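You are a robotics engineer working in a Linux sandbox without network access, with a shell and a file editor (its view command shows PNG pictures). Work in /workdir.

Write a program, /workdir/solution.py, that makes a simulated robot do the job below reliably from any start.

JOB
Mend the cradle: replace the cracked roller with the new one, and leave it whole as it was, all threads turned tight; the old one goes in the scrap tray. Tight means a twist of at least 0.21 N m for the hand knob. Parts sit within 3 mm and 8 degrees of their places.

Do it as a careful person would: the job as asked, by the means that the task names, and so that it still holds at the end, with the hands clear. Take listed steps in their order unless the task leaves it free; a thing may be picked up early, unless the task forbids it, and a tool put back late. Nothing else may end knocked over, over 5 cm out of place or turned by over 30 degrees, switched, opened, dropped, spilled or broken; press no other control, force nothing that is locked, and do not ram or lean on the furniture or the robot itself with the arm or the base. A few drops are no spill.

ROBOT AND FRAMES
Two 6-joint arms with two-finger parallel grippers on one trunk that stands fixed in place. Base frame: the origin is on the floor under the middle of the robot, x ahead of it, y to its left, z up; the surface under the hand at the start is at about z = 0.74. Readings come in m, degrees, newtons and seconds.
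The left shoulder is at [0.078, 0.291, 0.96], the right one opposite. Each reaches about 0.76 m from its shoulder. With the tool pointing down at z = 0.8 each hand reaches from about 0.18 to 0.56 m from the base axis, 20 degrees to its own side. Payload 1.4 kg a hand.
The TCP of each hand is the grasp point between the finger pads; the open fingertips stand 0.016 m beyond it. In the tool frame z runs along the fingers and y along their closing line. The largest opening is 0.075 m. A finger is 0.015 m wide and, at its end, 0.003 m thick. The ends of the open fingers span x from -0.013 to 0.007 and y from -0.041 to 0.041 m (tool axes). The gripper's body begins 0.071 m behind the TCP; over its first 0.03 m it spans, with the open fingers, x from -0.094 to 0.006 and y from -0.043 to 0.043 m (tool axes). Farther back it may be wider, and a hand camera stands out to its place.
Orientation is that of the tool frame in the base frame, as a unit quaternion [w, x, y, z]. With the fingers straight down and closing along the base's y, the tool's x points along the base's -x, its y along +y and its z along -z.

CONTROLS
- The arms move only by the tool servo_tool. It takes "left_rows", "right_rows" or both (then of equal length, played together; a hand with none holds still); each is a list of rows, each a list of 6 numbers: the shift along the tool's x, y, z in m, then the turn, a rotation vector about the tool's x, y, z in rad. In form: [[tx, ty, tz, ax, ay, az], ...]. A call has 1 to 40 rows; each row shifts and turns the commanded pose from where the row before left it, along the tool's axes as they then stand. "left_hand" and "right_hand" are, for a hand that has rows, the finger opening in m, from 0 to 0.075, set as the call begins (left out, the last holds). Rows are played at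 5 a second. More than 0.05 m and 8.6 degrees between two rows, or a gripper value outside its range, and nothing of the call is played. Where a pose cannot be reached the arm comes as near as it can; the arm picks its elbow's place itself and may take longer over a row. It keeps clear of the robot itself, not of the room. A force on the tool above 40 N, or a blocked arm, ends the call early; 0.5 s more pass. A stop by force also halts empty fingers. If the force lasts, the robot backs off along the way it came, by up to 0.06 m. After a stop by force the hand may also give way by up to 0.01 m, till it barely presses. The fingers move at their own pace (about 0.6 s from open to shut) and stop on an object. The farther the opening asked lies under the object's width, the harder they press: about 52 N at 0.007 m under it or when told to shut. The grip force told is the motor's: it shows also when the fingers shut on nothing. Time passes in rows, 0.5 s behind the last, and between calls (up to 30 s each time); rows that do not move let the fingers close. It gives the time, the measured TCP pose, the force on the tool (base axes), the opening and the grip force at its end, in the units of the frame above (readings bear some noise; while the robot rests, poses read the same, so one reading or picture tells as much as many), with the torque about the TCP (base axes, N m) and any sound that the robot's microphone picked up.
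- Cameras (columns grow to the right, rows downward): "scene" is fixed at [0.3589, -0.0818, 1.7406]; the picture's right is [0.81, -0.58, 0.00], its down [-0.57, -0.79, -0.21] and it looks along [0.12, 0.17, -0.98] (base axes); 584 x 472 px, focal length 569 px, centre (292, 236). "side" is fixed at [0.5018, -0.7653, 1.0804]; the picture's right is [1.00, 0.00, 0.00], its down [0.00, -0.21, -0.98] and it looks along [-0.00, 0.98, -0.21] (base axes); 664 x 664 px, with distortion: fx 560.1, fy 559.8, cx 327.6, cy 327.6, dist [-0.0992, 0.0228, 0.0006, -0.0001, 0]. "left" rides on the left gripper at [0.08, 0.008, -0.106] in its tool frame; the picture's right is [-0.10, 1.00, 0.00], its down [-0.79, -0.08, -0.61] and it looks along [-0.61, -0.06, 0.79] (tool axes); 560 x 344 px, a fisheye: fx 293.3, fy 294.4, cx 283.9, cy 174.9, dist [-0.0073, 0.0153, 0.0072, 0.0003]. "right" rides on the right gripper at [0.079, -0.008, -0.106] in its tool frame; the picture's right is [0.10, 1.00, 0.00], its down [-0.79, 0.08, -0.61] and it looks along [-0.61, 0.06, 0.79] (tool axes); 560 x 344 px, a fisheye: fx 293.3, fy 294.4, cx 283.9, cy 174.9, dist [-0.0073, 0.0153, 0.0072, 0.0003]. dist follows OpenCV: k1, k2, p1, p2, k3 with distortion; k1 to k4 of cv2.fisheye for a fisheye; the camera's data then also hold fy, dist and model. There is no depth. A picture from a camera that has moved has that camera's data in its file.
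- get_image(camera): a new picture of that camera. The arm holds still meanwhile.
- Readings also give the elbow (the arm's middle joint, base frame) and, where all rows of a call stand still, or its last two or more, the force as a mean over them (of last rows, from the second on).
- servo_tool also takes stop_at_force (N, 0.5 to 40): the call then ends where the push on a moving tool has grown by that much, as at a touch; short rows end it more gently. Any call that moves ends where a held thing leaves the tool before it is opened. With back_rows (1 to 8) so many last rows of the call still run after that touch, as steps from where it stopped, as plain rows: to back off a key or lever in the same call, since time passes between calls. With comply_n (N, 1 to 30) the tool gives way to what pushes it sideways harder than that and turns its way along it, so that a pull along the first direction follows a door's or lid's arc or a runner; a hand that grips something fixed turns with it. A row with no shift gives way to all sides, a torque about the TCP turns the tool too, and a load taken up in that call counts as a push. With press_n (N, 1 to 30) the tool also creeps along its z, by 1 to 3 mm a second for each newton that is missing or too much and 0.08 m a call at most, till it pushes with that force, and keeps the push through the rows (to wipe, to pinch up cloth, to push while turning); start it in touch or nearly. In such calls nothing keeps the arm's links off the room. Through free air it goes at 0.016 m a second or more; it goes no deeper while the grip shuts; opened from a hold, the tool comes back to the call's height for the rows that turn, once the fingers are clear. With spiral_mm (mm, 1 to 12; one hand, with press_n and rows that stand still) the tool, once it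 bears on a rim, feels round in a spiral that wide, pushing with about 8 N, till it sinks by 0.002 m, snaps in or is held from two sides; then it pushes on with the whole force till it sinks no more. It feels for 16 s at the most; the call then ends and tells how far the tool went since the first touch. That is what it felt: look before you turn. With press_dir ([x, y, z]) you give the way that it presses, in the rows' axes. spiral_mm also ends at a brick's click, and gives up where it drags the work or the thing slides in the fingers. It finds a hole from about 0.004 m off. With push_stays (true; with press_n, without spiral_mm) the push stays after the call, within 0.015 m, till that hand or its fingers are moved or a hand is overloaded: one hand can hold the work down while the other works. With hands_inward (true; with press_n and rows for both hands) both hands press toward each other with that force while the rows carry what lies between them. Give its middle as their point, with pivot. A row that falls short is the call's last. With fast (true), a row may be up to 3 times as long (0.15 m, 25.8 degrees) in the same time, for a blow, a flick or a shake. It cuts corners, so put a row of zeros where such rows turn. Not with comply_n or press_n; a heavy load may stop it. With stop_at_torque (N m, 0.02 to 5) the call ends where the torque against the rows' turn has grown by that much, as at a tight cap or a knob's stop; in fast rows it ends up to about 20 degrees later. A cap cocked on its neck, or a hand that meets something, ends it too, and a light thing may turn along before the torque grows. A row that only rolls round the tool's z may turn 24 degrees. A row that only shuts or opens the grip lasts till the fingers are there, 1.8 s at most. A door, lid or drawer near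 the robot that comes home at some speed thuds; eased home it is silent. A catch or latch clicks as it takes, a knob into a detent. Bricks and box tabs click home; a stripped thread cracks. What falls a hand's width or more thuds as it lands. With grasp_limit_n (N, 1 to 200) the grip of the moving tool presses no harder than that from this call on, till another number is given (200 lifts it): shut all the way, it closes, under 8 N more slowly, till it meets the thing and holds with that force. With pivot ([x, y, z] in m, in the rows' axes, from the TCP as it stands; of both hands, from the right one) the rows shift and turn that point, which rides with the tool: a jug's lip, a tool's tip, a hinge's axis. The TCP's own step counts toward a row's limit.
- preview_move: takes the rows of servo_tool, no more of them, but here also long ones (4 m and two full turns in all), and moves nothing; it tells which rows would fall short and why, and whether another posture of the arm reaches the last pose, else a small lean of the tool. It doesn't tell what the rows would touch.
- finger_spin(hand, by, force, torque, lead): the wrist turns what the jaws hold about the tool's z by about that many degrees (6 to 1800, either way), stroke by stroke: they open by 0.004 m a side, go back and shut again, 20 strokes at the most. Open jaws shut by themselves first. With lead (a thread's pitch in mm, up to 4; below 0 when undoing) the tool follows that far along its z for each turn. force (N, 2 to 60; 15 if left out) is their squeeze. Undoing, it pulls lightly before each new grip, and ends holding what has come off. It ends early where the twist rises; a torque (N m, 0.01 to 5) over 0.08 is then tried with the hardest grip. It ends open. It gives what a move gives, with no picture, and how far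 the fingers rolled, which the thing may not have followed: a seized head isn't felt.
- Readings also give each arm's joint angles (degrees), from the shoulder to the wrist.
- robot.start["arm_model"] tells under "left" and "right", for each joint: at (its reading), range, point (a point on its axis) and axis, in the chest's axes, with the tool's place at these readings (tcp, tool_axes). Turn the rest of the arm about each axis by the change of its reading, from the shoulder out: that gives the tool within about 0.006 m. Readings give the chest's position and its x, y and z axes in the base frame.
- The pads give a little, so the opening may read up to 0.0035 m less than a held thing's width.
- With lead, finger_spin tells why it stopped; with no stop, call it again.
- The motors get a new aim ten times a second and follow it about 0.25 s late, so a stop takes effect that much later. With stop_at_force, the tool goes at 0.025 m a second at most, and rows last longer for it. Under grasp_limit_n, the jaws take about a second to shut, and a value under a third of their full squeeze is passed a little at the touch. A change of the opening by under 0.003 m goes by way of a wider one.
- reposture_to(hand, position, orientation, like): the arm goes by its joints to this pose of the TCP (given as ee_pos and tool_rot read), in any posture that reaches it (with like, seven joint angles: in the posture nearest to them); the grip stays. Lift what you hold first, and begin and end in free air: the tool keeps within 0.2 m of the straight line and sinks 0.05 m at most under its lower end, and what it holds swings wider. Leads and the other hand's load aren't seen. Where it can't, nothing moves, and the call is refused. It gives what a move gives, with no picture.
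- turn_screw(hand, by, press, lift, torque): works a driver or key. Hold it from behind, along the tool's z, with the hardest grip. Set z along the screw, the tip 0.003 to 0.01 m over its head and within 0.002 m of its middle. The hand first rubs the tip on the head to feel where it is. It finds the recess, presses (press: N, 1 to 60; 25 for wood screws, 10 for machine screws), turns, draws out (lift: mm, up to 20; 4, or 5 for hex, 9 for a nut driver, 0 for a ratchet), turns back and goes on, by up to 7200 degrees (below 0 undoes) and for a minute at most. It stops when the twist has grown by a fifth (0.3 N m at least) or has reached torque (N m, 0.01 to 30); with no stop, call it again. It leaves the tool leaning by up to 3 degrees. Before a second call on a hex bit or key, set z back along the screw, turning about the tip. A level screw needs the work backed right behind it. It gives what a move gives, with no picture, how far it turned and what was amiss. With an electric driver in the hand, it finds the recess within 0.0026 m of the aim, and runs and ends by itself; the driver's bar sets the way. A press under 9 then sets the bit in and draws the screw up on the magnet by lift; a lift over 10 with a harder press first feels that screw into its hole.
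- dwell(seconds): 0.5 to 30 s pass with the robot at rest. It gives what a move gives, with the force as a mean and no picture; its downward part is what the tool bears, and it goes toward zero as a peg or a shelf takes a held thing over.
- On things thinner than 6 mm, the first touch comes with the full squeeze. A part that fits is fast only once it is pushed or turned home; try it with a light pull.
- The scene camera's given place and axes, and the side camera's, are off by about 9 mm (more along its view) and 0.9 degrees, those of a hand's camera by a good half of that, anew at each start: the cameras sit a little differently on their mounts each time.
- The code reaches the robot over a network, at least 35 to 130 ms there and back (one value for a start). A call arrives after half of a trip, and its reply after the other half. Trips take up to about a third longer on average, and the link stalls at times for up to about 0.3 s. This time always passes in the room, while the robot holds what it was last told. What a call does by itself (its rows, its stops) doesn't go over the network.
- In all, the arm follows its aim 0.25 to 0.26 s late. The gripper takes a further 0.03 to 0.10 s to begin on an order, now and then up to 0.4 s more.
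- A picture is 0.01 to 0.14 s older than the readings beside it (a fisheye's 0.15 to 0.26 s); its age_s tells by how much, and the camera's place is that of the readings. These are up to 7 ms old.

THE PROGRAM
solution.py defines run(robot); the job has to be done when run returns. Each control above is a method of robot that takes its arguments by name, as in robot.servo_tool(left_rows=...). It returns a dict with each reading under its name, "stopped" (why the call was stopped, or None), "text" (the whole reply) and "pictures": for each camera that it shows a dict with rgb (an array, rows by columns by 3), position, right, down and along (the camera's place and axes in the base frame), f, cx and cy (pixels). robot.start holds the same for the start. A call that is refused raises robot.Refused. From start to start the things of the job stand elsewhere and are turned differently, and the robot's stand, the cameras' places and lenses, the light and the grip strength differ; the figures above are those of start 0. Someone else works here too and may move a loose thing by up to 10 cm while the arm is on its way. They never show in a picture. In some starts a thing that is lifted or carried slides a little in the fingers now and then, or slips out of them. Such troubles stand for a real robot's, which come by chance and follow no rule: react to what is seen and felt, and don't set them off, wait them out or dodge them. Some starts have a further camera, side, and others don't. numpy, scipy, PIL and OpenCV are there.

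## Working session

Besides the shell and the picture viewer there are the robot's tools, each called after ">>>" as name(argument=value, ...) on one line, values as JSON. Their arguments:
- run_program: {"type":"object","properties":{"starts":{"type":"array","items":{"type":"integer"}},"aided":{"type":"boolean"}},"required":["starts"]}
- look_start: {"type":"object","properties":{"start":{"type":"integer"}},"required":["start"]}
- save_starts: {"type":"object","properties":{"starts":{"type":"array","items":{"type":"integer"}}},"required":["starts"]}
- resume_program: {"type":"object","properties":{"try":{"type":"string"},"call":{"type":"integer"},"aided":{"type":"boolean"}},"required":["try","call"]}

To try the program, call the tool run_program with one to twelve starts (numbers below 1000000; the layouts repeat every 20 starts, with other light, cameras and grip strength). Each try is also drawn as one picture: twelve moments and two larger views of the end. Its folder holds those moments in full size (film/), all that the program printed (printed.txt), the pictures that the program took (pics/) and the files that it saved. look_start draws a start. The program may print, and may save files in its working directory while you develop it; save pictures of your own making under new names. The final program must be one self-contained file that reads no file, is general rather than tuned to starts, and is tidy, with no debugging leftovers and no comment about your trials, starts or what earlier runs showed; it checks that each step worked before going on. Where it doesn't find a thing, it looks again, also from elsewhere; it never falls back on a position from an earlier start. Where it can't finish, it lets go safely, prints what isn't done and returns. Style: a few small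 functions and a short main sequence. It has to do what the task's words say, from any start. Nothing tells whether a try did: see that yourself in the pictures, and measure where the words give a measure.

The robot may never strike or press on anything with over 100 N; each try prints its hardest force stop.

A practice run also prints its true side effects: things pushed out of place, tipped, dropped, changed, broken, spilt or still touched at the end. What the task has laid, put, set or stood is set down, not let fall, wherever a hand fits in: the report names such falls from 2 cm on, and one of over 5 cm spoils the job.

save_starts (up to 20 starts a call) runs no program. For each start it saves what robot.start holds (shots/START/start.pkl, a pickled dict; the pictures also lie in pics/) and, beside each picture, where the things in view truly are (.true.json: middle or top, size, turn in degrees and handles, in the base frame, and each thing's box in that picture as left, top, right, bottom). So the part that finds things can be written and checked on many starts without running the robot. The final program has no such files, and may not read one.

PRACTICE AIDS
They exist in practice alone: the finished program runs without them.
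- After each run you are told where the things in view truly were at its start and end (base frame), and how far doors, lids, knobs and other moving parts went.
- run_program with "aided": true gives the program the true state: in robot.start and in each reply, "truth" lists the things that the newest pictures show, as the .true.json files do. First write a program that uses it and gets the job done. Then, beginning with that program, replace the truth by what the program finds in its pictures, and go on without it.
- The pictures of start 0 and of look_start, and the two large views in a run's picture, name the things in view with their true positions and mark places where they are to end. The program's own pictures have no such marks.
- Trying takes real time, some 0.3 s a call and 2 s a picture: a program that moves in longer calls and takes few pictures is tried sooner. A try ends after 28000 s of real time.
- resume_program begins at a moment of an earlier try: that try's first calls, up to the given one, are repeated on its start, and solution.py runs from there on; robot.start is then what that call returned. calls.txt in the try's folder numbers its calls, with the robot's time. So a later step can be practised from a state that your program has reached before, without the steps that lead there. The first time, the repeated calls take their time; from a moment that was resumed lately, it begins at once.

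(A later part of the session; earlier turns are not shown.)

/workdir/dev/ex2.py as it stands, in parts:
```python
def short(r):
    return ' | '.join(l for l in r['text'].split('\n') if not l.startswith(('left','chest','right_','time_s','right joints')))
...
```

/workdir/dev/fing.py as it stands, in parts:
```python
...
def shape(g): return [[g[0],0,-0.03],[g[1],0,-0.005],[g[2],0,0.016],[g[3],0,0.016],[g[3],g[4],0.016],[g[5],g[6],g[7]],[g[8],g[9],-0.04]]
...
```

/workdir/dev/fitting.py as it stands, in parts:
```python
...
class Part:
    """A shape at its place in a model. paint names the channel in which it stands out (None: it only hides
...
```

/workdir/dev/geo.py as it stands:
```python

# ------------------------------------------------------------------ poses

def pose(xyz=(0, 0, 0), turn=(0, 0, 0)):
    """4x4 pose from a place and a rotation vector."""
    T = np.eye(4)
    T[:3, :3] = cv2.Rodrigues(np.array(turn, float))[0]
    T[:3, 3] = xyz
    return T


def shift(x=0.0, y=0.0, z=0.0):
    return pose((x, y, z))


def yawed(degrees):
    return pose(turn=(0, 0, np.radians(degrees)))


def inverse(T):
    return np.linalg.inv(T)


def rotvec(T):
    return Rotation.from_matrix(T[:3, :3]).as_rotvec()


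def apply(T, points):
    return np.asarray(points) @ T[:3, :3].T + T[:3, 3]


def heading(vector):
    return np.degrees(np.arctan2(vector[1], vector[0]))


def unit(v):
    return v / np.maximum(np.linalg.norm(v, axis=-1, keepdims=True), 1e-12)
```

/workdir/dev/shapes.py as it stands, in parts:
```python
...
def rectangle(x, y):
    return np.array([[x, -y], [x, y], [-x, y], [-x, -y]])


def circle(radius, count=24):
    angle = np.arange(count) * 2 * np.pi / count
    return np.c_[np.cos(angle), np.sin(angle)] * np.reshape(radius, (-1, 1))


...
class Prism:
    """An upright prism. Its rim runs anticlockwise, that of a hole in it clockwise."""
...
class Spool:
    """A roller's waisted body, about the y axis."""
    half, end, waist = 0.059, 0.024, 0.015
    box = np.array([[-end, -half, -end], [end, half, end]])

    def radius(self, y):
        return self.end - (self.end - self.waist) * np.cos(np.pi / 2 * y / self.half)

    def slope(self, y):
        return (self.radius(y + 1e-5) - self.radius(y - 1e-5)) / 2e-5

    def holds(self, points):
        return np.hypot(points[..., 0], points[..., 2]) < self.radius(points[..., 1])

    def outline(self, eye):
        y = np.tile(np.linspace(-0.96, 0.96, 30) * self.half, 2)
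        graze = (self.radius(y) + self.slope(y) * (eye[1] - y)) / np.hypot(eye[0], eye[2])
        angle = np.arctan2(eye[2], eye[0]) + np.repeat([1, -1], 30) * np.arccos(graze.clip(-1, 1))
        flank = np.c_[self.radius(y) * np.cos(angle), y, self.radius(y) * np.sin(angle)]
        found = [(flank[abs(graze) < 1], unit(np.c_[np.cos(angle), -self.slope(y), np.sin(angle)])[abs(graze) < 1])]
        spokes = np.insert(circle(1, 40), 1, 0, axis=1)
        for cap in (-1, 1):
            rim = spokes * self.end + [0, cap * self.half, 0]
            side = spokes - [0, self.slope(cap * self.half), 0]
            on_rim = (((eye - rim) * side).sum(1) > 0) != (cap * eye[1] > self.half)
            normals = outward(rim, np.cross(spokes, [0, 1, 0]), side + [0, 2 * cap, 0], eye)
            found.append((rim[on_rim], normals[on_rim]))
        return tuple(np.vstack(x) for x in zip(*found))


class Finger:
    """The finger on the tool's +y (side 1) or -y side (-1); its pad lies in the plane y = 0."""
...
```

View /workdir/v/a.png

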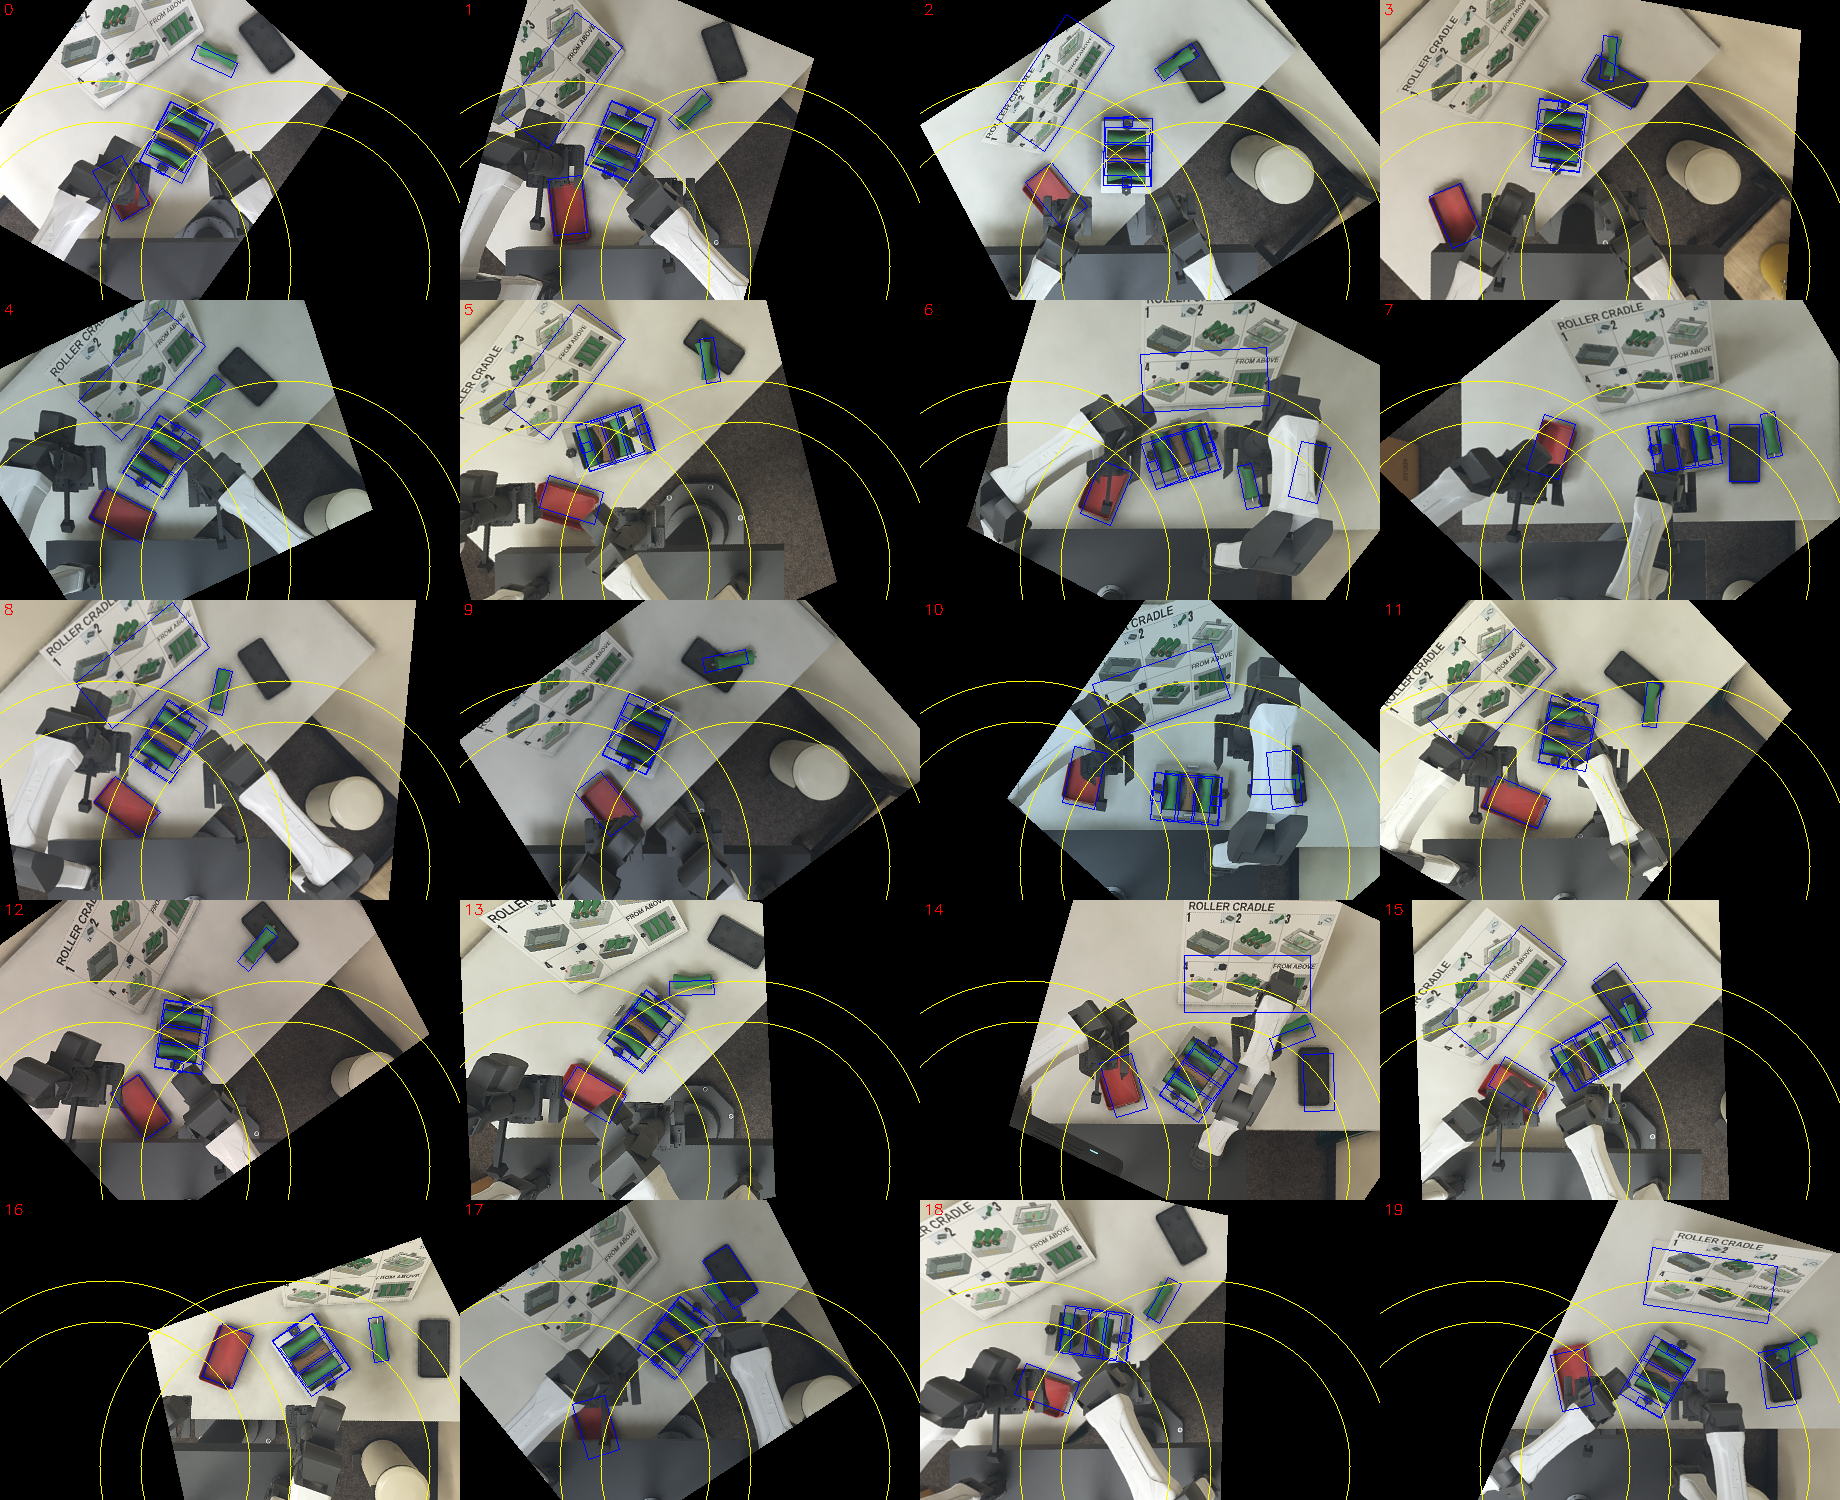

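```bash
cd /workdir; python - <<'E'
import pickle,numpy as np
np.set_printoptions(precision=3,suppress=True,linewidth=200)
st=pickle.load(open('shots/0/start.pkl','rb'))
for s in('left','right'):
    for k,v in st['arm_model'][s].items(): print(s,k,np.array(v).tolist())
print({k:v for k,v in st['pictures']['left'].items() if k!='rgb'})
D=pickle.load(open('runs/006_start0/fr.pkl','rb'))
np.set_printoptions(precision=2)
p=None
for s,n,i,c,q,F,T,t in D[:28]:
    if p is not None: print(s[0],n,i,'dcmd',np.degrees(c-p[0]),'dq',np.degrees(q-p[1]),'slack',np.degrees(c-q))
    p=c,q
E
```

```text
left at [26.8, 7.87, 0.0, 98.06, 72.87, 91.0, 26.1]
left range [[-148.0, 173.0], [-88.0, 118.0], [0.0, 0.0], [2.0, 175.0], [-88.0, 88.0], [2.0, 178.0], [-118.0, 118.0]]
left point [[0.06, 0.3, -0.0409], [0.0778, 0.291, 0.0], [0.0778, 0.291, 0.0], [0.1101, 0.2747, 0.2615], [0.3351, 0.161, 0.252], [0.3717, 0.1425, 0.1788], [0.3374, 0.1606, 0.1427]]
left axis [[0.0, 0.0, -1.0], [0.4509, 0.8926, 0.0], [0.0, 0.0, 0.0], [0.4509, 0.8926, 0.0], [0.4509, 0.8926, 0.0], [0.8924, -0.4508, 0.021], [-0.0266, -0.006, 0.9996]]
left slides [False, False, False, False, False, False, False]
left tcp [0.2969, 0.1619, 0.0106]
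left tool_axes [[-0.9996, 0.0122, -0.0265], [0.012, 0.9999, 0.0064], [0.0266, 0.006, -0.9996]]
right at [32.81, 18.13, 0.0, 85.31, 75.87, 90.37, 32.03]
right range [[-148.0, 173.0], [-88.0, 118.0], [0.0, 0.0], [2.0, 175.0], [-88.0, 88.0], [2.0, 178.0], [-118.0, 118.0]]
right point [[0.06, -0.3, -0.0409], [0.0768, -0.2891, 0.0], [0.0768, -0.2891, 0.0], [0.1458, -0.2446, 0.2509], [0.3578, -0.108, 0.2523], [0.3918, -0.0861, 0.1788], [0.3591, -0.1075, 0.143]]
right axis [[0.0, 0.0, 1.0], [-0.5418, 0.8405, 0.0], [0.0, 0.0, 0.0], [-0.5418, 0.8405, 0.0], [-0.5418, 0.8405, 0.0], [-0.8404, -0.5418, -0.012], [0.0136, 0.0011, -0.9999]]
right slides [False, False, False, False, False, False, False]
right tcp [0.3169, -0.1079, 0.0114]
right tool_axes [[-0.9998, -0.0136, -0.0136], [-0.0136, 0.9999, 0.001], [0.0136, 0.0011, -0.9999]]
{'position': array([0.215, 0.17 , 1.075]), 'right': array([0.109, 0.994, 0.01 ]), 'down': array([ 0.769, -0.091,  0.632]), 'along': array([ 0.629, -0.061, -0.775]), 'f': 293.3, 'cx': 283.9, 'cy': 174.9, 'fy': 294.4, 'dist': array([-0.007,  0.015,  0.007,  0.   ]), 'model': 'fisheye', 'age_s': 0.202}
l 0 1 dcmd [0. 0. 0. 0. 0. 0.] dq [-0.03  0.1  -0.08  0.09 -0.05 -0.13] slack [-0.26  1.44 -0.52  1.35 -0.59 -0.62]
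l 0 2 dcmd [-0.71 -1.46  0.67  1.52  0.66  1.39] dq [-0.65 -0.13  0.06  0.95  0.19  0.16] slack [-0.33  0.11  0.09  1.92 -0.12  0.61]
l 0 3 dcmd [0. 0. 0. 0. 0. 0.] dq [-0.03 -0.06  0.12  0.2   0.05 -0.01] slack [-0.3   0.17 -0.03  1.73 -0.17  0.62]
l 0 4 dcmd [ 0.63 -0.97  1.77 -2.9  -2.26  1.76] dq [ 0.22  0.01  1.59 -0.14 -1.08  1.38] slack [ 0.11 -0.81  0.15 -1.03 -1.35  1.01]
l 0 5 dcmd [0. 0. 0. 0. 0. 0.] dq [ 0.03  0.08 -0.13  0.12 -0.12  0.16] slack [ 0.09 -0.89  0.28 -1.15 -1.23  0.85]
l 0 6 dcmd [ 1.02 -0.37  1.19 -2.4  -1.96  2.78] dq [ 0.5   0.    0.22 -1.67 -1.62  2.37] slack [ 0.6  -1.26  1.25 -1.87 -1.56  1.26]
l 0 7 dcmd [0. 0. 0. 0. 0. 0.] dq [ 0.16  0.05 -0.12 -0.04 -0.23  0.56] slack [ 0.44 -1.32  1.37 -1.83 -1.34  0.7 ]
l 0 8 dcmd [-0.28 -1.22  1.56  1.9   1.   -2.57] dq [-0.11 -0.35  2.42 -0.07  0.03 -0.94] slack [ 0.27 -2.19  0.51  0.14 -0.36 -0.93]
l 0 9 dcmd [0. 0. 0. 0. 0. 0.] dq [ 0.03 -0.46  0.23 -0.11  0.06 -0.22] slack [ 0.25 -1.73  0.27  0.25 -0.42 -0.7 ]
l 0 10 dcmd [0.42 1.51 1.29 2.43 0.82 2.47] dq [0.12 0.22 0.81 1.11 0.08 0.46] slack [ 0.54 -0.44  0.75  1.56  0.31  1.3 ]
l 0 11 dcmd [0. 0. 0. 0. 0. 0.] dq [ 0.05 -0.09  0.39 -0.07  0.07  0.15] slack [ 0.49 -0.36  0.36  1.63  0.24  1.15]
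l 0 12 dcmd [-1.58 -1.6  -0.94 -1.04 -0.32  2.04] dq [-0.47 -0.09 -0.17  0.14 -0.02  2.25] slack [-0.61 -1.86 -0.42  0.45 -0.06  0.95]
l 0 13 dcmd [0. 0. 0. 0. 0. 0.] dq [-0.2  -0.05 -0.03  0.05 -0.1   0.29] slack [-0.41 -1.82 -0.38  0.4   0.04  0.66]
l 4 0 dcmd [ 1.69  4.92  4.7  -2.02  4.16 -7.69] dq [ 1.81  1.5   5.73 -3.72  3.75 -6.22] slack [-0.53  1.61 -1.41  2.09  0.46 -0.8 ]
l 4 1 dcmd [0. 0. 0. 0. 0. 0.] dq [-0.03  0.03 -0.11  0.56 -0.01 -0.  ] slack [-0.5   1.58 -1.31  1.54  0.46 -0.8 ]
l 4 2 dcmd [ 0.53 -1.22  1.48 -2.9  -0.71  1.6 ] dq [ 0.15 -0.11  0.16 -0.34 -0.13  0.28] slack [-0.12  0.47  0.01 -1.03 -0.11  0.52]
l 4 3 dcmd [0. 0. 0. 0. 0. 0.] dq [ 0.07  0.03 -0.05  0.04  0.11 -0.08] slack [-0.19  0.44  0.06 -1.07 -0.22  0.61]
l 4 4 dcmd [-1.53 -0.28  1.52  0.74  1.31 -1.16] dq [-1.27  0.21  0.13  0.32  0.19 -0.19] slack [-0.45 -0.06  1.45 -0.65  0.9  -0.36]
l 4 5 dcmd [0. 0. 0. 0. 0. 0.] dq [-0.13 -0.06  0.19 -0.01 -0.04  0.01] slack [-0.32  0.    1.26 -0.64  0.94 -0.37]
l 4 6 dcmd [-0.19  0.61  0.86 -0.59  2.01 -1.33] dq [-0.02  0.1   0.83 -0.09  1.5  -0.85] slack [-0.48  0.51  1.29 -1.13  1.45 -0.85]
l 4 7 dcmd [0. 0. 0. 0. 0. 0.] dq [ 0.03  0.04 -0.02  0.06  0.33 -0.1 ] slack [-0.52  0.47  1.32 -1.2   1.12 -0.75]
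l 4 8 dcmd [ 1.72 -0.32 -2.38 -0.16 -3.32  2.48] dq [ 0.65 -0.11 -0.05 -0.04 -0.81  0.59] slack [ 0.55  0.26 -1.01 -1.32 -1.4   1.14]
l 4 9 dcmd [0. 0. 0. 0. 0. 0.] dq [ 0.15  0.02 -0.04 -0.03 -0.21  0.05] slack [ 0.4   0.24 -0.97 -1.29 -1.19  1.09]
l 4 10 dcmd [ 0.3   0.6  -1.42 -2.18 -0.65 -1.32] dq [ 0.25 -0.08 -1.35 -1.96 -0.29  0.04] slack [ 0.45  0.92 -1.03 -1.51 -1.54 -0.27]
l 4 11 dcmd [0. 0. 0. 0. 0. 0.] dq [ 0.11 -0.02 -0.08 -0.27 -0.02 -0.03] slack [ 0.34  0.93 -0.95 -1.24 -1.52 -0.23]
l 4 12 dcmd [-1.13 -1.54 -1.36  1.29  1.51 -1.29] dq [-0.42  0.02 -1.61  0.22  0.13 -0.47] slack [-0.37 -0.62 -0.7  -0.18 -0.14 -1.06]
l 4 13 dcmd [0. 0. 0. 0. 0. 0.] dq [-0.02 -0.1   0.09 -0.11 -0.02 -0.39] slack [-0.35 -0.52 -0.79 -0.07 -0.12 -0.67]
```

```bash
cd /workdir/dev
python - <<'E'
import re
s=open('shapes.py').read()
s=s.replace("half, end, waist = 0.059, 0.024, 0.015","half, end, waist = 0.0578, 0.0235, 0.0137")
s=s.replace("""        return self.end - (self.end - self.waist) * np.cos(np.pi / 2 * y / self.half)""","""        u = (y / self.half) ** 2
        return self.waist + (self.end - self.waist) * u + u * (1 - u) * (0.0076 + 0.0026 * u)""")
open('shapes.py','w').write(s)
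s=open('geo.py').read()
s=s.replace("""    return Rotation.from_matrix(T[:3, :3]).as_rotvec()""","""    return Rotation.from_matrix(T[..., :3, :3].reshape(-1, 3, 3)).as_rotvec().reshape(T.shape[:-2] + (3,))""")
s=s.replace("""    return np.asarray(points) @ T[:3, :3].T + T[:3, 3]""","""    return np.asarray(points) @ np.swapaxes(T[..., :3, :3], -1, -2) + (T[:3, 3] if T.ndim == 2 else T[..., None, :3, 3])""")
open('geo.py','w').write(s)
E
python - <<'E'
import numpy as np
y=np.linspace(0,1,6);u=y*y
print(13.7+9.76*u+4*2.22*u*(1-u)-1.3*u*(1-u)*(1-2*u)); print(23.46-9.76*np.cos(np.pi/2*y))
E
cat bundle.py | head -60; cat t2.py
```

```text
[13.7       14.3854656 16.3362624 19.1756864 22.0762176 23.46     ]
[13.7        14.1776884  15.56399413 17.72321594 20.44399413 23.46      ]
from scipy.spatial import cKDTree
def bundle(data,make,g,iters=3,eps=2e-4,prior=0.004):
    """data: list of dict(v,T,hid,key); make(g,key)->parts"""
    names=list(g)
    for it in range(iters):
        H=np.eye(len(g))/prior**2; b=np.zeros(len(g)); sh=[]
        for d in data:
            parts=make(g,d['key']); f=fit(d['v'],d['T'],parts,(.02,.02,.02,5,5,5),d['hid'],reaches=(6,4,3,2,2)); d['T']=f.pose; d['f']=f; sh.append(f.share())
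            if f.share()<0.5: continue
            cam=placed(f.pose,f.parts)
            alts=[make({**g,n:g[n]+eps},d['key']) for n in names]
            scale=np.concatenate([as_radians((.02,.02,.02,5,5,5))]+[as_radians(p.play) for p in parts])
            A=[];G=[];r=[];W=[]
            for i,p in enumerate(cam):
                if not p.paint: continue
                P,N=visible_outline(d['v'],p,cam+d['hid'])
                if not len(P): continue
                gap,w=d['v'].edges(p.paint,P,N,2.5); k=d['v'].focal[0]/np.linalg.norm(P,axis=1)
                row=np.zeros((len(P),len(scale))); row[:,:6]=twist_rows(f.pose,P,N); row[:,6*i+6:6*i+12]=twist_rows(p.at,P,N)
                gg=[]
                for alt in alts:
                    at=p.at@inverse(parts[i].at)@alt[i].at
                    Q,M=alt[i].shape.outline(inverse(at)[:3,3]); Q=apply(at,Q); j=cKDTree(Q).query(P)[1]
                    dd=((Q[j]-P)*N).sum(1)/eps; gg.append(np.where(np.linalg.norm(Q[j]-P,axis=1)<3*eps+.0015,dd.clip(-2,2),0))
                A.append(row*scale*k[:,None]); G.append(np.array(gg).T*k[:,None]); r.append(gap); W.append(w/(1+(gap/1.2)**2)**2)
            A=np.vstack(A);G=np.vstack(G);r=np.concatenate(r);W=np.concatenate(W)
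            Hi=np.linalg.inv(A.T*W@A+np.eye(A.shape[1])); C=G.T*W@A
            H+=G.T*W@G-C@Hi@C.T; b+=G.T*W@r-C@Hi@(A.T*W@r)
        dx=np.linalg.solve(H,b)
        g={n:g[n]+x for n,x in zip(names,dx)}; print('%.3f'%np.mean(sh),{n:round(float(x*1000),2) for n,x in g.items()})
    return g
__name__='x'; exec(open('/workdir/dev/t1.py').read()); exec(open('bundle.py').read())
class Sp(Spool):
    def __init__(s,g): s.half,s.end,s.waist,s.m=g['half'],g['end'],g['waist'],g['mid']; s.box=np.array([[-s.end,-s.half,-s.end],[s.end,s.half,s.end]]); s.q=g['q']
    def radius(s,y): u=(y/s.half)**2; return s.waist+(s.end-s.waist)*u+4*s.m*u*(1-u)+s.q*u*(1-u)*(1-2*u)*10
def make(g,key):
    sp=Sp(g); pl=(.0003,.001,0,0,0,.2)
    K=Prism([circle(g['kr']+g['ka']*np.cos(6*ang)+g['kb']*np.cos(12*ang),36)],g['klo'],g['khi'],spacing=.004)
    W=Prism([rectangle(g['wx'],g['wy'])[::-1]],0.052,0.058,top_only=True,spacing=.00313); W.holds=WIN.holds
    return [Part(sp,shift(x,0,g['rz']),c,pl) for x,c in((-.056,'green'),(0,'brown'),(.056,'green'))]+[Part(W,np.eye(4),'light',(.0005,.0005,0,0,0,.3)),Part(FR,np.eye(4))]+[Part(TAB,shift(y=y)) for y in(-.074,.074)]+[Part(K,shift(x,0,.058),'dark',(0,0,0,0,0,10)) for x in(-.102,.102)]
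data=[]
for lf in sorted(glob.glob('../runs/006*/log.pkl'))+['../runs/002_start6/log.pkl','../runs/003_start6/log.pkl']:
    S=[x for x in shots(lf) if x[0] in('left','right')]
    mounts={}
    for c,p,r,tr in S:
        v=View(p); R=qp(r,c); w=r[c+'_gripper_width']
        f=fit(v,inverse(v.pose)@R,fingers(w,'dark'),(.005,.005,.005,.35,.35,.35),span=18)
        if w>0.07 and f.share()>mounts.get(c,(0,))[0]: mounts[c]=(f.share(),f.pose)
    for c,p,r,tr in S:
        v=View(p); R=qp(r,c); w=r[c+'_gripper_width']; tool=mounts[c][1]
        cr=[t for t in tr if t['name']=='roller cradle']
        if not cr: continue
        cr=cr[0]; W=shift(*cr['centre'][:2],.74)@yawed(cr['yaw'])
        hid=placed(tool,fingers(w)+[Part(PALM,np.eye(4))])
        g=fit(v,tool@inverse(R)@W,model(),(.02,.02,.02,5,5,5),hid,span=45)
        if g.share()>.55: data.append(dict(v=v,T=g.pose,hid=hid,key=0,tool=tool,W=W,R=R,id=(lf[8:-8].split('_')[1],c),q=r[c+'_joint angles'],lf=lf,rgb=p['rgb']))
g=dict(half=.059,end=.024,waist=.015,mid=0.0005,q=0,kr=.0146,ka=.0014,kb=0,klo=.005,khi=.016,wx=.086,wy=.0615,rz=.042)
g=bundle(data,make,g,4)
pickle.dump([(d['id'],d['q'],d['R'],d['W']@inverse(d['T'])@d['tool'],d['lf']) for d in data],open('err.pkl','wb'))
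```

```bash
cd /workdir/dev
cat > chain.py <<'E'

# ------------------------------------------------------------------ kinematics

JOINTS = [0, 1, 3, 4, 5, 6]


class Chain:
    """An arm's kinematics, for one posture or many at once."""

    def __init__(self, start, side):
        model, chest = start["arm_model"][side], np.array(start["chest position"])
        self.rest, self.limits = np.radians(model["at"])[JOINTS], np.radians(model["range"])[JOINTS].T + [[0.07], [-0.07]]
        self.limits[0, 2] = np.radians(23)     # short of the straight elbow
        self.axes, self.points = unit(np.array(model["axis"])[JOINTS]), np.array(model["point"])[JOINTS] + chest
        self.base, self.tool = np.eye(4), pose(model["tcp"] + chest, rotvec(np.array(model["tool_axes"]).T))
        self.twists = np.zeros((6, 4, 4))
        self.twists[:, :3, :3] = np.cross(np.eye(3), self.axes[:, None])
        self.twists[:, :3, 3] = np.cross(self.points, self.axes)

    def links(self, q):
        """The motion of each link from where it is in the model's posture."""
        angle = (q - self.rest)[..., None, None]
        turns = np.eye(4) + np.sin(angle) * self.twists + (1 - np.cos(angle)) * (self.twists @ self.twists)
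        return np.stack(list(accumulate(np.moveaxis(turns, -3, 0), np.matmul, initial=self.base))[1:], axis=-3)

    def forward(self, q):
        return self.links(q)[..., 5, :, :] @ self.tool

    def azimuth(self, T):
        away = T[..., :2, 3] - self.points[0, :2]
        return np.arctan2(away[..., 1], away[..., 0])

    def solve(self, T, q=None, slack=0.0):
        """The postures that come nearest to the tool poses T, and whether they reach them."""
        if q is None:
            q = np.radians([0, 40, 80, 50, 90, 0]) + np.multiply.outer(self.azimuth(T), np.eye(6)[0] * self.axes[0, 2])
        for _ in range(14):
            links = self.links(q)
            now = links[..., 5, :, :] @ self.tool
            miss = np.concatenate([(T - now)[..., :3, 3], 0.2 * rotvec(T @ inverse(now))], axis=-1)
            if abs(miss).max() < 2e-6:
                break
            axes, points = (np.einsum("...jab,jb->...ja", links[..., :3, :3], v) for v in (self.axes, self.points))
            rates = np.concatenate([np.cross(axes, now[..., None, :3, 3] - points - links[..., :3, 3]), 0.2 * axes], axis=-1)
            step = np.linalg.solve(rates @ np.swapaxes(rates, -1, -2) + 1e-5 * np.eye(6), rates @ miss[..., None])[..., 0]
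            step /= np.maximum(1, abs(step).max(-1, keepdims=True) / 0.5)
            q = np.clip(q + step, self.limits[0] - slack, self.limits[1] + slack)
        return q, abs(miss).max(-1) < 3e-4
E
cat > arm.py <<'E'

# ------------------------------------------------------------------ moving a soft arm

FRICTION = np.radians([0.42, 1.55, 1.3, 1.5, 1.2, 0.75])    # how far each joint trails its command
OPEN = 0.075


class Arm:
    """An arm whose joints trail their command and read a few degrees off. `told` is the arm as it reads,
    `true` the arm as its camera shows it to be; `aim` is the commanded posture, `lead` what each joint's
    command has to be ahead by to move it down (row 0) or up (row 1)."""

    def __init__(self, robot, side):
        self.robot, self.side = robot, side
        self.told, self.true = Chain(robot.start, side), Chain(robot.start, side)
        self.lead = np.array([-FRICTION, FRICTION])
        self.read(robot.start)
        self.aim = self.q

    def read(self, reply):
        w, x, y, z = reply[self.side + "_tool_rot"]
        self.reading = pose(reply[self.side + "_ee_pos"], Rotation.from_quat([x, y, z, w]).as_rotvec())
        self.q = self.told.solve(self.reading, np.radians(reply[self.side + "_joint angles"])[JOINTS], slack=1)[0]
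        self.width, self.stopped = reply[self.side + "_gripper_width"], reply.get("stopped")

    @property
    def tool(self):
        return self.true.forward(self.q)

    def play(self, aims, opening=None, pace=8.0, **options):
        """Command these postures in turn, at up to pace degrees a row; False if a call was cut short."""
        rows = []
        for before, aim in zip([self.aim, *aims], aims):
            step = inverse(self.told.forward(before)) @ self.told.forward(aim)
            count = int(max(np.linalg.norm(step[:3, 3]) / 0.04, np.degrees(np.linalg.norm(rotvec(step))) / pace)) + 1
            poses = self.told.forward(np.linspace(before, aim, count + 1))
            steps = inverse(poses[:-1]) @ poses[1:]
            rows += np.c_[steps[:, :3, 3], rotvec(steps)].tolist()
        if opening is not None:
            options[self.side + "_hand"] = opening
        if pace > 8.5:
            options["fast"] = True
        for first in range(0, len(rows), 40):
            self.read(self.robot.servo_tool(**{self.side + "_rows": rows[first:first + 40]}, **options))
            if self.stopped:
                self.aim = self.q
                return False
        self.aim = aims[-1]
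        return True

    def follow(self, postures, free=True, rest=1, wait=0, **options):
        """Go through these postures with each joint's command ahead by its friction. In free air, what the
        joints then trail by is taken as their friction from here on."""
        slack, aims = self.aim - self.q, [self.aim] * wait
        for before, q in zip([self.q, *postures], postures):
            slack = np.clip(slack + 12 * (q - before), *self.lead)
            aims.append(q + slack)
        done = self.play(aims + aims[-1:] * rest, **options)
        if done and free:
            self.learn(slack)
        return done

    def learn(self, slack):
        low, high = np.where(slack == self.lead, self.aim - self.q, self.lead)
        half = np.clip((high - low) / 2, 0.6 * FRICTION, 1.7 * FRICTION)
        self.aim = self.aim - np.where(slack == self.lead[0], low + half, high - half)
        self.lead = np.array([-half, half])

    def line(self, T, step=0.02):
        """The postures on a straight line to the tool pose T."""
        start = self.tool
        way, turn = T[:3, 3] - start[:3, 3], rotvec(inverse(start) @ T)
        count = int(max(np.linalg.norm(way) / step, np.linalg.norm(turn) / 0.12)) + 1
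        poses = np.array([shift(*way * s) @ start @ pose(turn=turn * s) for s in np.arange(1, count + 1) / count])
        return self.true.solve(poses, np.tile(self.q, (count, 1)), slack=0.03)[0]

    def miss(self, T):
        """How far the tool is from T, in m; a degree counts as a millimetre."""
        off = inverse(T) @ self.tool
        return max(np.linalg.norm(off[:3, 3]), np.degrees(np.linalg.norm(rotvec(off))) / 1000)

    def settle(self, T, within=0.001, tries=4):
        for _ in range(tries):
            if self.miss(T) > within:
                self.follow(self.line(T))
        return self.miss(T) <= within

    def grip(self, opening):
        self.play([self.aim] * 2, opening)
E
cat > head.py <<'E'
from dataclasses import dataclass, field, replace
from itertools import accumulate, product

import cv2
import numpy as np
from scipy import ndimage, optimize
from scipy.spatial.transform import Rotation

UP = np.array([0.0, 0.0, 1.0])
E
cat > things.py <<'E'

# ------------------------------------------------------------------ the things

TABLE = 0.74
SPOOL, FINGERS = Spool(), (Finger(1), Finger(-1))
PALM = Prism([rectangle(0.06, 0.045) - [0.05, 0]], -0.09, -0.056)
LOBES = Prism([circle(0.0145 + 0.0013 * np.cos(np.arange(36) * np.pi / 3), 36)], 0.0055, 0.016)
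WINDOW = Prism([rectangle(0.0858, 0.0613)[::-1]], 0, 0.006, top_only=True)
WINDOW.holds = lambda p: np.zeros(p.shape[:-1], bool)
PLATE = Prism([rectangle(0.114, 0.08), rectangle(0.0858, 0.0613)[::-1]], 0, 0.006)
TAB = Prism([rectangle(0.018, 0.004)], 0.006, 0.03)


def fingers(width, paint=None):
    return [Part(finger, shift(y=finger.side * width / 2), paint) for finger in FINGERS]


def whole_cradle():
    play = (0.0003, 0.001, 0, 0, 0, 0.2)
    return ([Part(SPOOL, shift(x, 0, 0.0425), c, play) for x, c in ((-0.056, "green"), (0, "brown"), (0.056, "green"))]
            + [Part(WINDOW, shift(z=0.052), "light", (0.0005, 0.0005, 0, 0, 0, 0.3)), Part(PLATE, shift(z=0.052))]
            + [Part(TAB, shift(0, y, 0.052)) for y in (-0.074, 0.074)]
            + [Part(LOBES, shift(x, 0, 0.058), "dark", (0, 0, 0, 0, 0, 10)) for x in (-0.102, 0.102)])
E
cat > rec.py <<'E'

import pickle
np.set_printoptions(precision=2, suppress=True, linewidth=200)
class Rec:
    def __init__(s, robot):
        s.robot = robot; s.start = robot.start; s.Refused = robot.Refused; s.log = [("start", {}, robot.start)]; s.notes = []; s.truth = {}; s.t = 0; s.n = 0
        s.take(robot.start)
    def take(s, r):
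        s.t = r.get("time_s", s.t)
        if "truth" in r: s.truth = r["truth"]
        if "left_ee_pos" in r: s.last = r
    def __getattr__(s, name):
        def call(**kw):
            r = getattr(s.robot, name)(**kw); s.take(r); s.n += 1
            r2 = dict(r)
            if r.get("pictures"):
                r2["pictures"] = {c: {**p, "rgb": cv2.imencode(".jpg", p["rgb"], [cv2.IMWRITE_JPEG_QUALITY, 98, cv2.IMWRITE_JPEG_SAMPLING_FACTOR, cv2.IMWRITE_JPEG_SAMPLING_FACTOR_444])[1]} for c, p in r["pictures"].items()}
            s.log.append((name, kw, r2))
            if r.get("stopped"): s.say("STOP", r["stopped"])
            return r
        return call
    def say(s, *a):
        s.notes.append(f"[{s.n} {s.t:.0f}s] " + " ".join(str(x) for x in a))
    def dump(s):
        pickle.dump(s.log, open("log.pkl", "wb")); open("notes.txt", "w").write("\n".join(s.notes) + "\n")
def things(R, name): return [t for t in R.truth if t["name"] == name]
def err(A, B): return np.r_[(A[:3, 3] - B[:3, 3]) * 1000, np.degrees(rotvec(A @ inverse(B)))]
def run(robot):
    R = Rec(robot)
    try: job(R)
    except Exception:
        import traceback; R.say(traceback.format_exc()); print(traceback.format_exc()[-600:])
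    R.dump()
E
cat > ex6.py <<'E'

DOWN = np.diag([-1.0, 1, -1, 1])
def pointing(arm, point, tilt=0, yaw=0, lean=0):
    at = shift(*point)
    return at @ pose(turn=(0, 0, arm.true.azimuth(at))) @ pose(turn=np.radians([lean, -tilt, 0])) @ yawed(yaw) @ DOWN
def park(arm):
    g = 1 if arm.side == "left" else -1
    T = arm.tool.copy(); T[2, 3] = 1.0
    q0 = arm.true.solve(T, arm.q)[0]
    q1 = arm.told.solve(pointing(arm, (0.18, g * 0.49, 1.02)))[0]
    arm.follow([q0, q1])
def job(R):
    arms = {s: Arm(R, s) for s in ("left", "right")}
    for a in arms.values(): park(a); R.say("parked", a.reading[:3, 3], np.degrees(a.lead[1]))
    R.get_image(camera="scene")
    c = things(R, "roller cradle")[0]; W = shift(*c["centre"][:2], TABLE) @ yawed(c["yaw"])
    out = {}
    for s, a in arms.items():
        if np.hypot(*(W[:2, 3] - a.true.points[0, :2])) > 0.64: continue
        first = True
        for x, d, extra, yaw, lean in ((0, .13, 5, 0, 0), (.06, .11, 0, 45, 0), (-.06, .11, 0, -45, 0), (0, .10, 25, 0, 15), (0, .10, 0, 0, -15), (-.05, .08, 10, 70, 0), (.05, .08, 10, -70, 0), (0, .07, 0, 0, 0)):
            for tilt in range(0, 60, 3):
                T = pointing(a, apply(W, [x, 0, 0.06]), tilt + extra, yaw, lean) @ shift(z=-d)
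                T[2, 3] = max(T[2, 3], 0.89)
                q, ok = a.true.solve(T)
                if ok and q[2] > 0.5: break
            if first:
                a.follow([a.true.solve(shift(z=0.06) @ T, q)[0], q]); first = False
            else: a.follow([q])
            m = [a.miss(T)]
            for _ in range(3):
                a.follow(a.line(T)); m.append(a.miss(T))
            R.say(s, tilt + extra, "miss", np.array(m) * 1000, "lead", np.degrees(a.lead[1]))
            R.get_image(camera=s)
        for way in ((0, 0, 0.02), (0, 0, -0.02), (0.002, 0, 0), (0, 0.002, 0), (0, 0, 0.002), (-0.002, 0, 0), (0, 0, -0.015)):
            T = shift(*way) @ a.tool; a.follow(a.line(T, 0.004)); R.say("  step", way, err(a.tool, T))
        park(a)
E
cat > build.sh <<'E'
#!/bin/bash
cd /workdir/dev; cat $(for f in "$@"; do echo $f.py; done) > ../solution.py; python -c "import ast;ast.parse(open('../solution.py').read())"
E
chmod +x build.sh; ./build.sh head geo chain arm shapes fitting things rec ex6
cat > fake.py <<'E'
# kinematic stand-in for syntax checks
import pickle,sys,json,glob,numpy as np
exec(open('/workdir/solution.py').read())
class Fake:
    class Refused(Exception): pass
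    def __init__(s,i):
        s.start=pickle.load(open(f'/workdir/shots/{i}/start.pkl','rb')); s.r=dict(s.start); s.ch={k:Chain(s.start,k) for k in('left','right')}
        T={}
        for f in glob.glob(f'/workdir/shots/{i}/pics/*.true.json'):
            d=json.load(open(f)); d=d['things'] if isinstance(d,dict) else d
            for t in d: T[(t['name'],str(t.get('centre')))]=t
        s.r['truth']=s.start['truth']=list(T.values()); s.q={k:c.rest.copy() for k,c in s.ch.items()}; s.T={k:c.tool.copy() for k,c in s.ch.items()}; s.r['stopped']=None
    def servo_tool(s,**kw):
        for k in s.ch:
            rows=kw.get(k+'_rows')
            if rows:
                assert len(rows)<=40
                for r in rows:
                    m=3 if kw.get('fast') else 1
                    assert np.linalg.norm(r[:3])<.05*m and np.linalg.norm(r[3:])<.15*m,r
                    s.T[k]=s.T[k]@pose(r[:3],r[3:]); c,ok=s.ch[k].solve(s.T[k],s.q[k],slack=.1); assert ok
                    s.q[k]=np.clip(s.q[k],c-FRICTION*1.2,c+FRICTION*.9)
                T=s.ch[k].forward(s.q[k]); x,y,z,w=Rotation.from_matrix(T[:3,:3]).as_quat()
                s.r={**s.r,k+'_ee_pos':T[:3,3].tolist(),k+'_tool_rot':[w,x,y,z],k+'_joint angles':np.degrees(np.insert(s.q[k],2,0)).tolist(),'time_s':s.r['time_s']+.2*len(rows)+.6,'pictures':{}}
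        return s.r
    def get_image(s,camera): return {'pictures':{camera:s.start['pictures'][camera]}}
if __name__=='__main__':
    import os; os.chdir('/tmp'); run(Fake(int(sys.argv[1]))); print(open('notes.txt').read())
E
time python fake.py 0 | head -30
```

```text
ck (most recent call last):
  File "<string>", line 505, in run
  File "<string>", line 522, in job
  File "<string>", line 519, in park
  File "<string>", line 153, in follow
  File "<string>", line 139, in play
  File "<string>", line 489, in call
  File "/workdir/dev/fake.py", line 20, in servo_tool
    assert np.linalg.norm(r[:3])<.05*m and np.linalg.norm(r[3:])<.15*m,r
           ^^^^^^^^^^^^^^^^^^^^^^^^^^^^^^^^^^^^^^^^^^^^^^^^^^^^^^^^^^^
AssertionError: [-0.01722231170340066, -0.049127809050894006, -0.0036282004281907865, -0.004622525404782388, 0.002833713802806785, 0.10156726658702597]

[1 3s] parked [0.18 0.49 1.02] [0.42 1.46 1.41 1.67 1.13 0.73]
[1 3s] Traceback (most recent call last):
  File "<string>", line 505, in run
  File "<string>", line 522, in job
  File "<string>", line 519, in park
  File "<string>", line 153, in follow
  File "<string>", line 139, in play
  File "<string>", line 489, in call
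  File "/workdir/dev/fake.py", line 20, in servo_tool
    assert np.linalg.norm(r[:3])<.05*m and np.linalg.norm(r[3:])<.15*m,r
           ^^^^^^^^^^^^^^^^^^^^^^^^^^^^^^^^^^^^^^^^^^^^^^^^^^^^^^^^^^^
AssertionError: [-0.01722231170340066, -0.049127809050894006, -0.0036282004281907865, -0.004622525404782388, 0.002833713802806785, 0.10156726658702597]


real	0m0.615s
user	0m0.608s
sys	0m0.067s
```

```bash
cd /workdir/dev
python - <<'E'
s=open('arm.py').read()
a=s.index("        rows = []\n"); b=s.index("        if opening is not None")
s=s[:a]+"""        rows = [row for before, aim in zip([self.aim, *aims], aims) for row in self.rows(before, aim, pace)]
"""+s[b:]
s=s.replace('''    def play(self''','''    def rows(self, before, after, pace):
        for count in range(1, 200):
            poses = self.told.forward(np.linspace(before, after, count + 1))
            steps = inverse(poses[:-1]) @ poses[1:]
            rows = np.c_[steps[:, :3, 3], rotvec(steps)]
            if (np.linalg.norm(rows.reshape(-1, 2, 3), axis=2) < [0.045, np.radians(pace)]).all():
                return rows.tolist()

    def play(self''')
open('arm.py','w').write(s)
E
./build.sh head geo chain arm shapes fitting things rec ex6; time python fake.py 0 | head -30; for i in 3 7 10 17; do python fake.py $i | tail -2; done
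```

```text
[1 3s] parked [0.18 0.49 1.02] [0.42 1.46 1.41 1.67 1.13 0.73]
[2 6s] parked [ 0.18 -0.49  1.02] [0.42 1.44 1.43 1.64 1.16 0.75]
[7 14s] left 8 miss [2.28 0.6  0.45 0.46] lead [0.44 1.48 1.6  1.58 1.34 0.76]
[12 19s] left 15 miss [2.78 0.89 0.63 0.22] lead [0.44 1.67 1.48 1.57 1.26 0.76]
[17 25s] left 0 miss [1.06 0.51 0.51 0.5 ] lead [0.44 1.68 1.59 1.57 1.32 0.82]
[22 31s] left 25 miss [0.26 0.06 0.06 0.06] lead [0.44 1.68 1.61 1.62 1.31 0.81]
[27 36s] left 6 miss [1.78 0.62 0.6  2.15] lead [0.43 1.73 1.35 1.73 1.31 0.79]
[32 41s] left 10 miss [2.8  0.83 0.35 1.17] lead [0.42 1.64 1.46 1.59 1.26 0.79]
[37 49s] left 10 miss [0.6  0.05 0.04 0.04] lead [0.44 1.64 1.46 1.66 1.31 0.78]
[42 55s] left 6 miss [0.22 0.15 0.15 0.15] lead [0.44 1.67 1.5  1.68 1.29 0.78]
[44 57s]   step (0, 0, 0.02) [-0.01 -0.   -0.02  0.    0.    0.01]
[45 59s]   step (0, 0, -0.02) [ 0.08 -0.04 -0.47 -0.01 -0.02 -0.  ]
[46 60s]   step (0.002, 0, 0) [-0.04 -0.03  0.01 -0.   -0.    0.11]
[47 61s]   step (0, 0.002, 0) [-0.    0.    0.    0.02 -0.01 -0.01]
[48 62s]   step (0, 0, 0.002) [ 0.26 -0.15  1.31 -0.08 -0.14 -0.  ]
[49 63s]   step (-0.002, 0, 0) [ 0.02 -0.04 -0.01  0.    0.   -0.12]
[50 64s]   step (0, 0, -0.015) [-0.05  0.03  0.01  0.    0.   -0.  ]
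[55 77s] right 17 miss [2.56 0.38 0.38 0.38] lead [0.42 1.55 1.81 1.69 1.24 0.75]
[60 82s] right 18 miss [6.31 1.36 0.6  0.39] lead [0.43 1.69 1.31 1.58 1.45 0.8 ]
[65 88s] right 12 miss [2.29 0.59 0.55 0.01] lead [0.44 1.71 1.51 1.58 1.26 0.78]
[70 93s] right 25 miss [0.64 0.58 0.58 1.01] lead [0.44 1.64 1.39 1.57 1.32 0.79]
[75 98s] right 18 miss [0.62 0.52 1.89 0.39] lead [0.45 1.65 1.42 1.6  1.37 0.79]
[80 104s] right 10 miss [0.78 0.11 0.02 0.02] lead [0.45 1.66 1.43 1.62 1.26 0.79]
[85 112s] right 16 miss [1.24 0.76 0.28 0.12] lead [0.44 1.79 1.6  1.58 1.36 0.83]
[90 117s] right 18 miss [2.84 0.22 0.17 0.5 ] lead [0.43 1.78 1.3  1.68 1.26 0.79]
[92 119s]   step (0, 0, 0.02) [-1.22 -1.04 -2.97 -0.37  0.44  0.  ]
[93 121s]   step (0, 0, -0.02) [-0.02 -0.02  0.49  0.04 -0.05 -0.  ]
[94 122s]   step (0.002, 0, 0) [-0.05  0.1   0.04  0.    0.    0.01]
[95 123s]   step (0, 0.002, 0) [-0.05  0.05 -0.04  0.03  0.03  0.  ]
[96 124s]   step (0, 0, 0.002) [-0.  0. -0.  0. -0.  0.]
[98 127s]   step (0, 0, -0.015) [-0.05 -0.04  0.01 -0.    0.   -0.  ]

[50 63s]   step (0, 0, -0.015) [-0.23  0.04 -0.26  0.    0.03 -0.  ]

[98 129s]   step (0, 0, -0.015) [-0.2  -0.06 -0.08 -0.    0.02  0.  ]

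[98 127s]   step (0, 0, -0.015) [-0.06 -0.03  0.01  0.   -0.   -0.  ]

real	0m0.801s
user	0m0.943s
sys	0m0.060s
```

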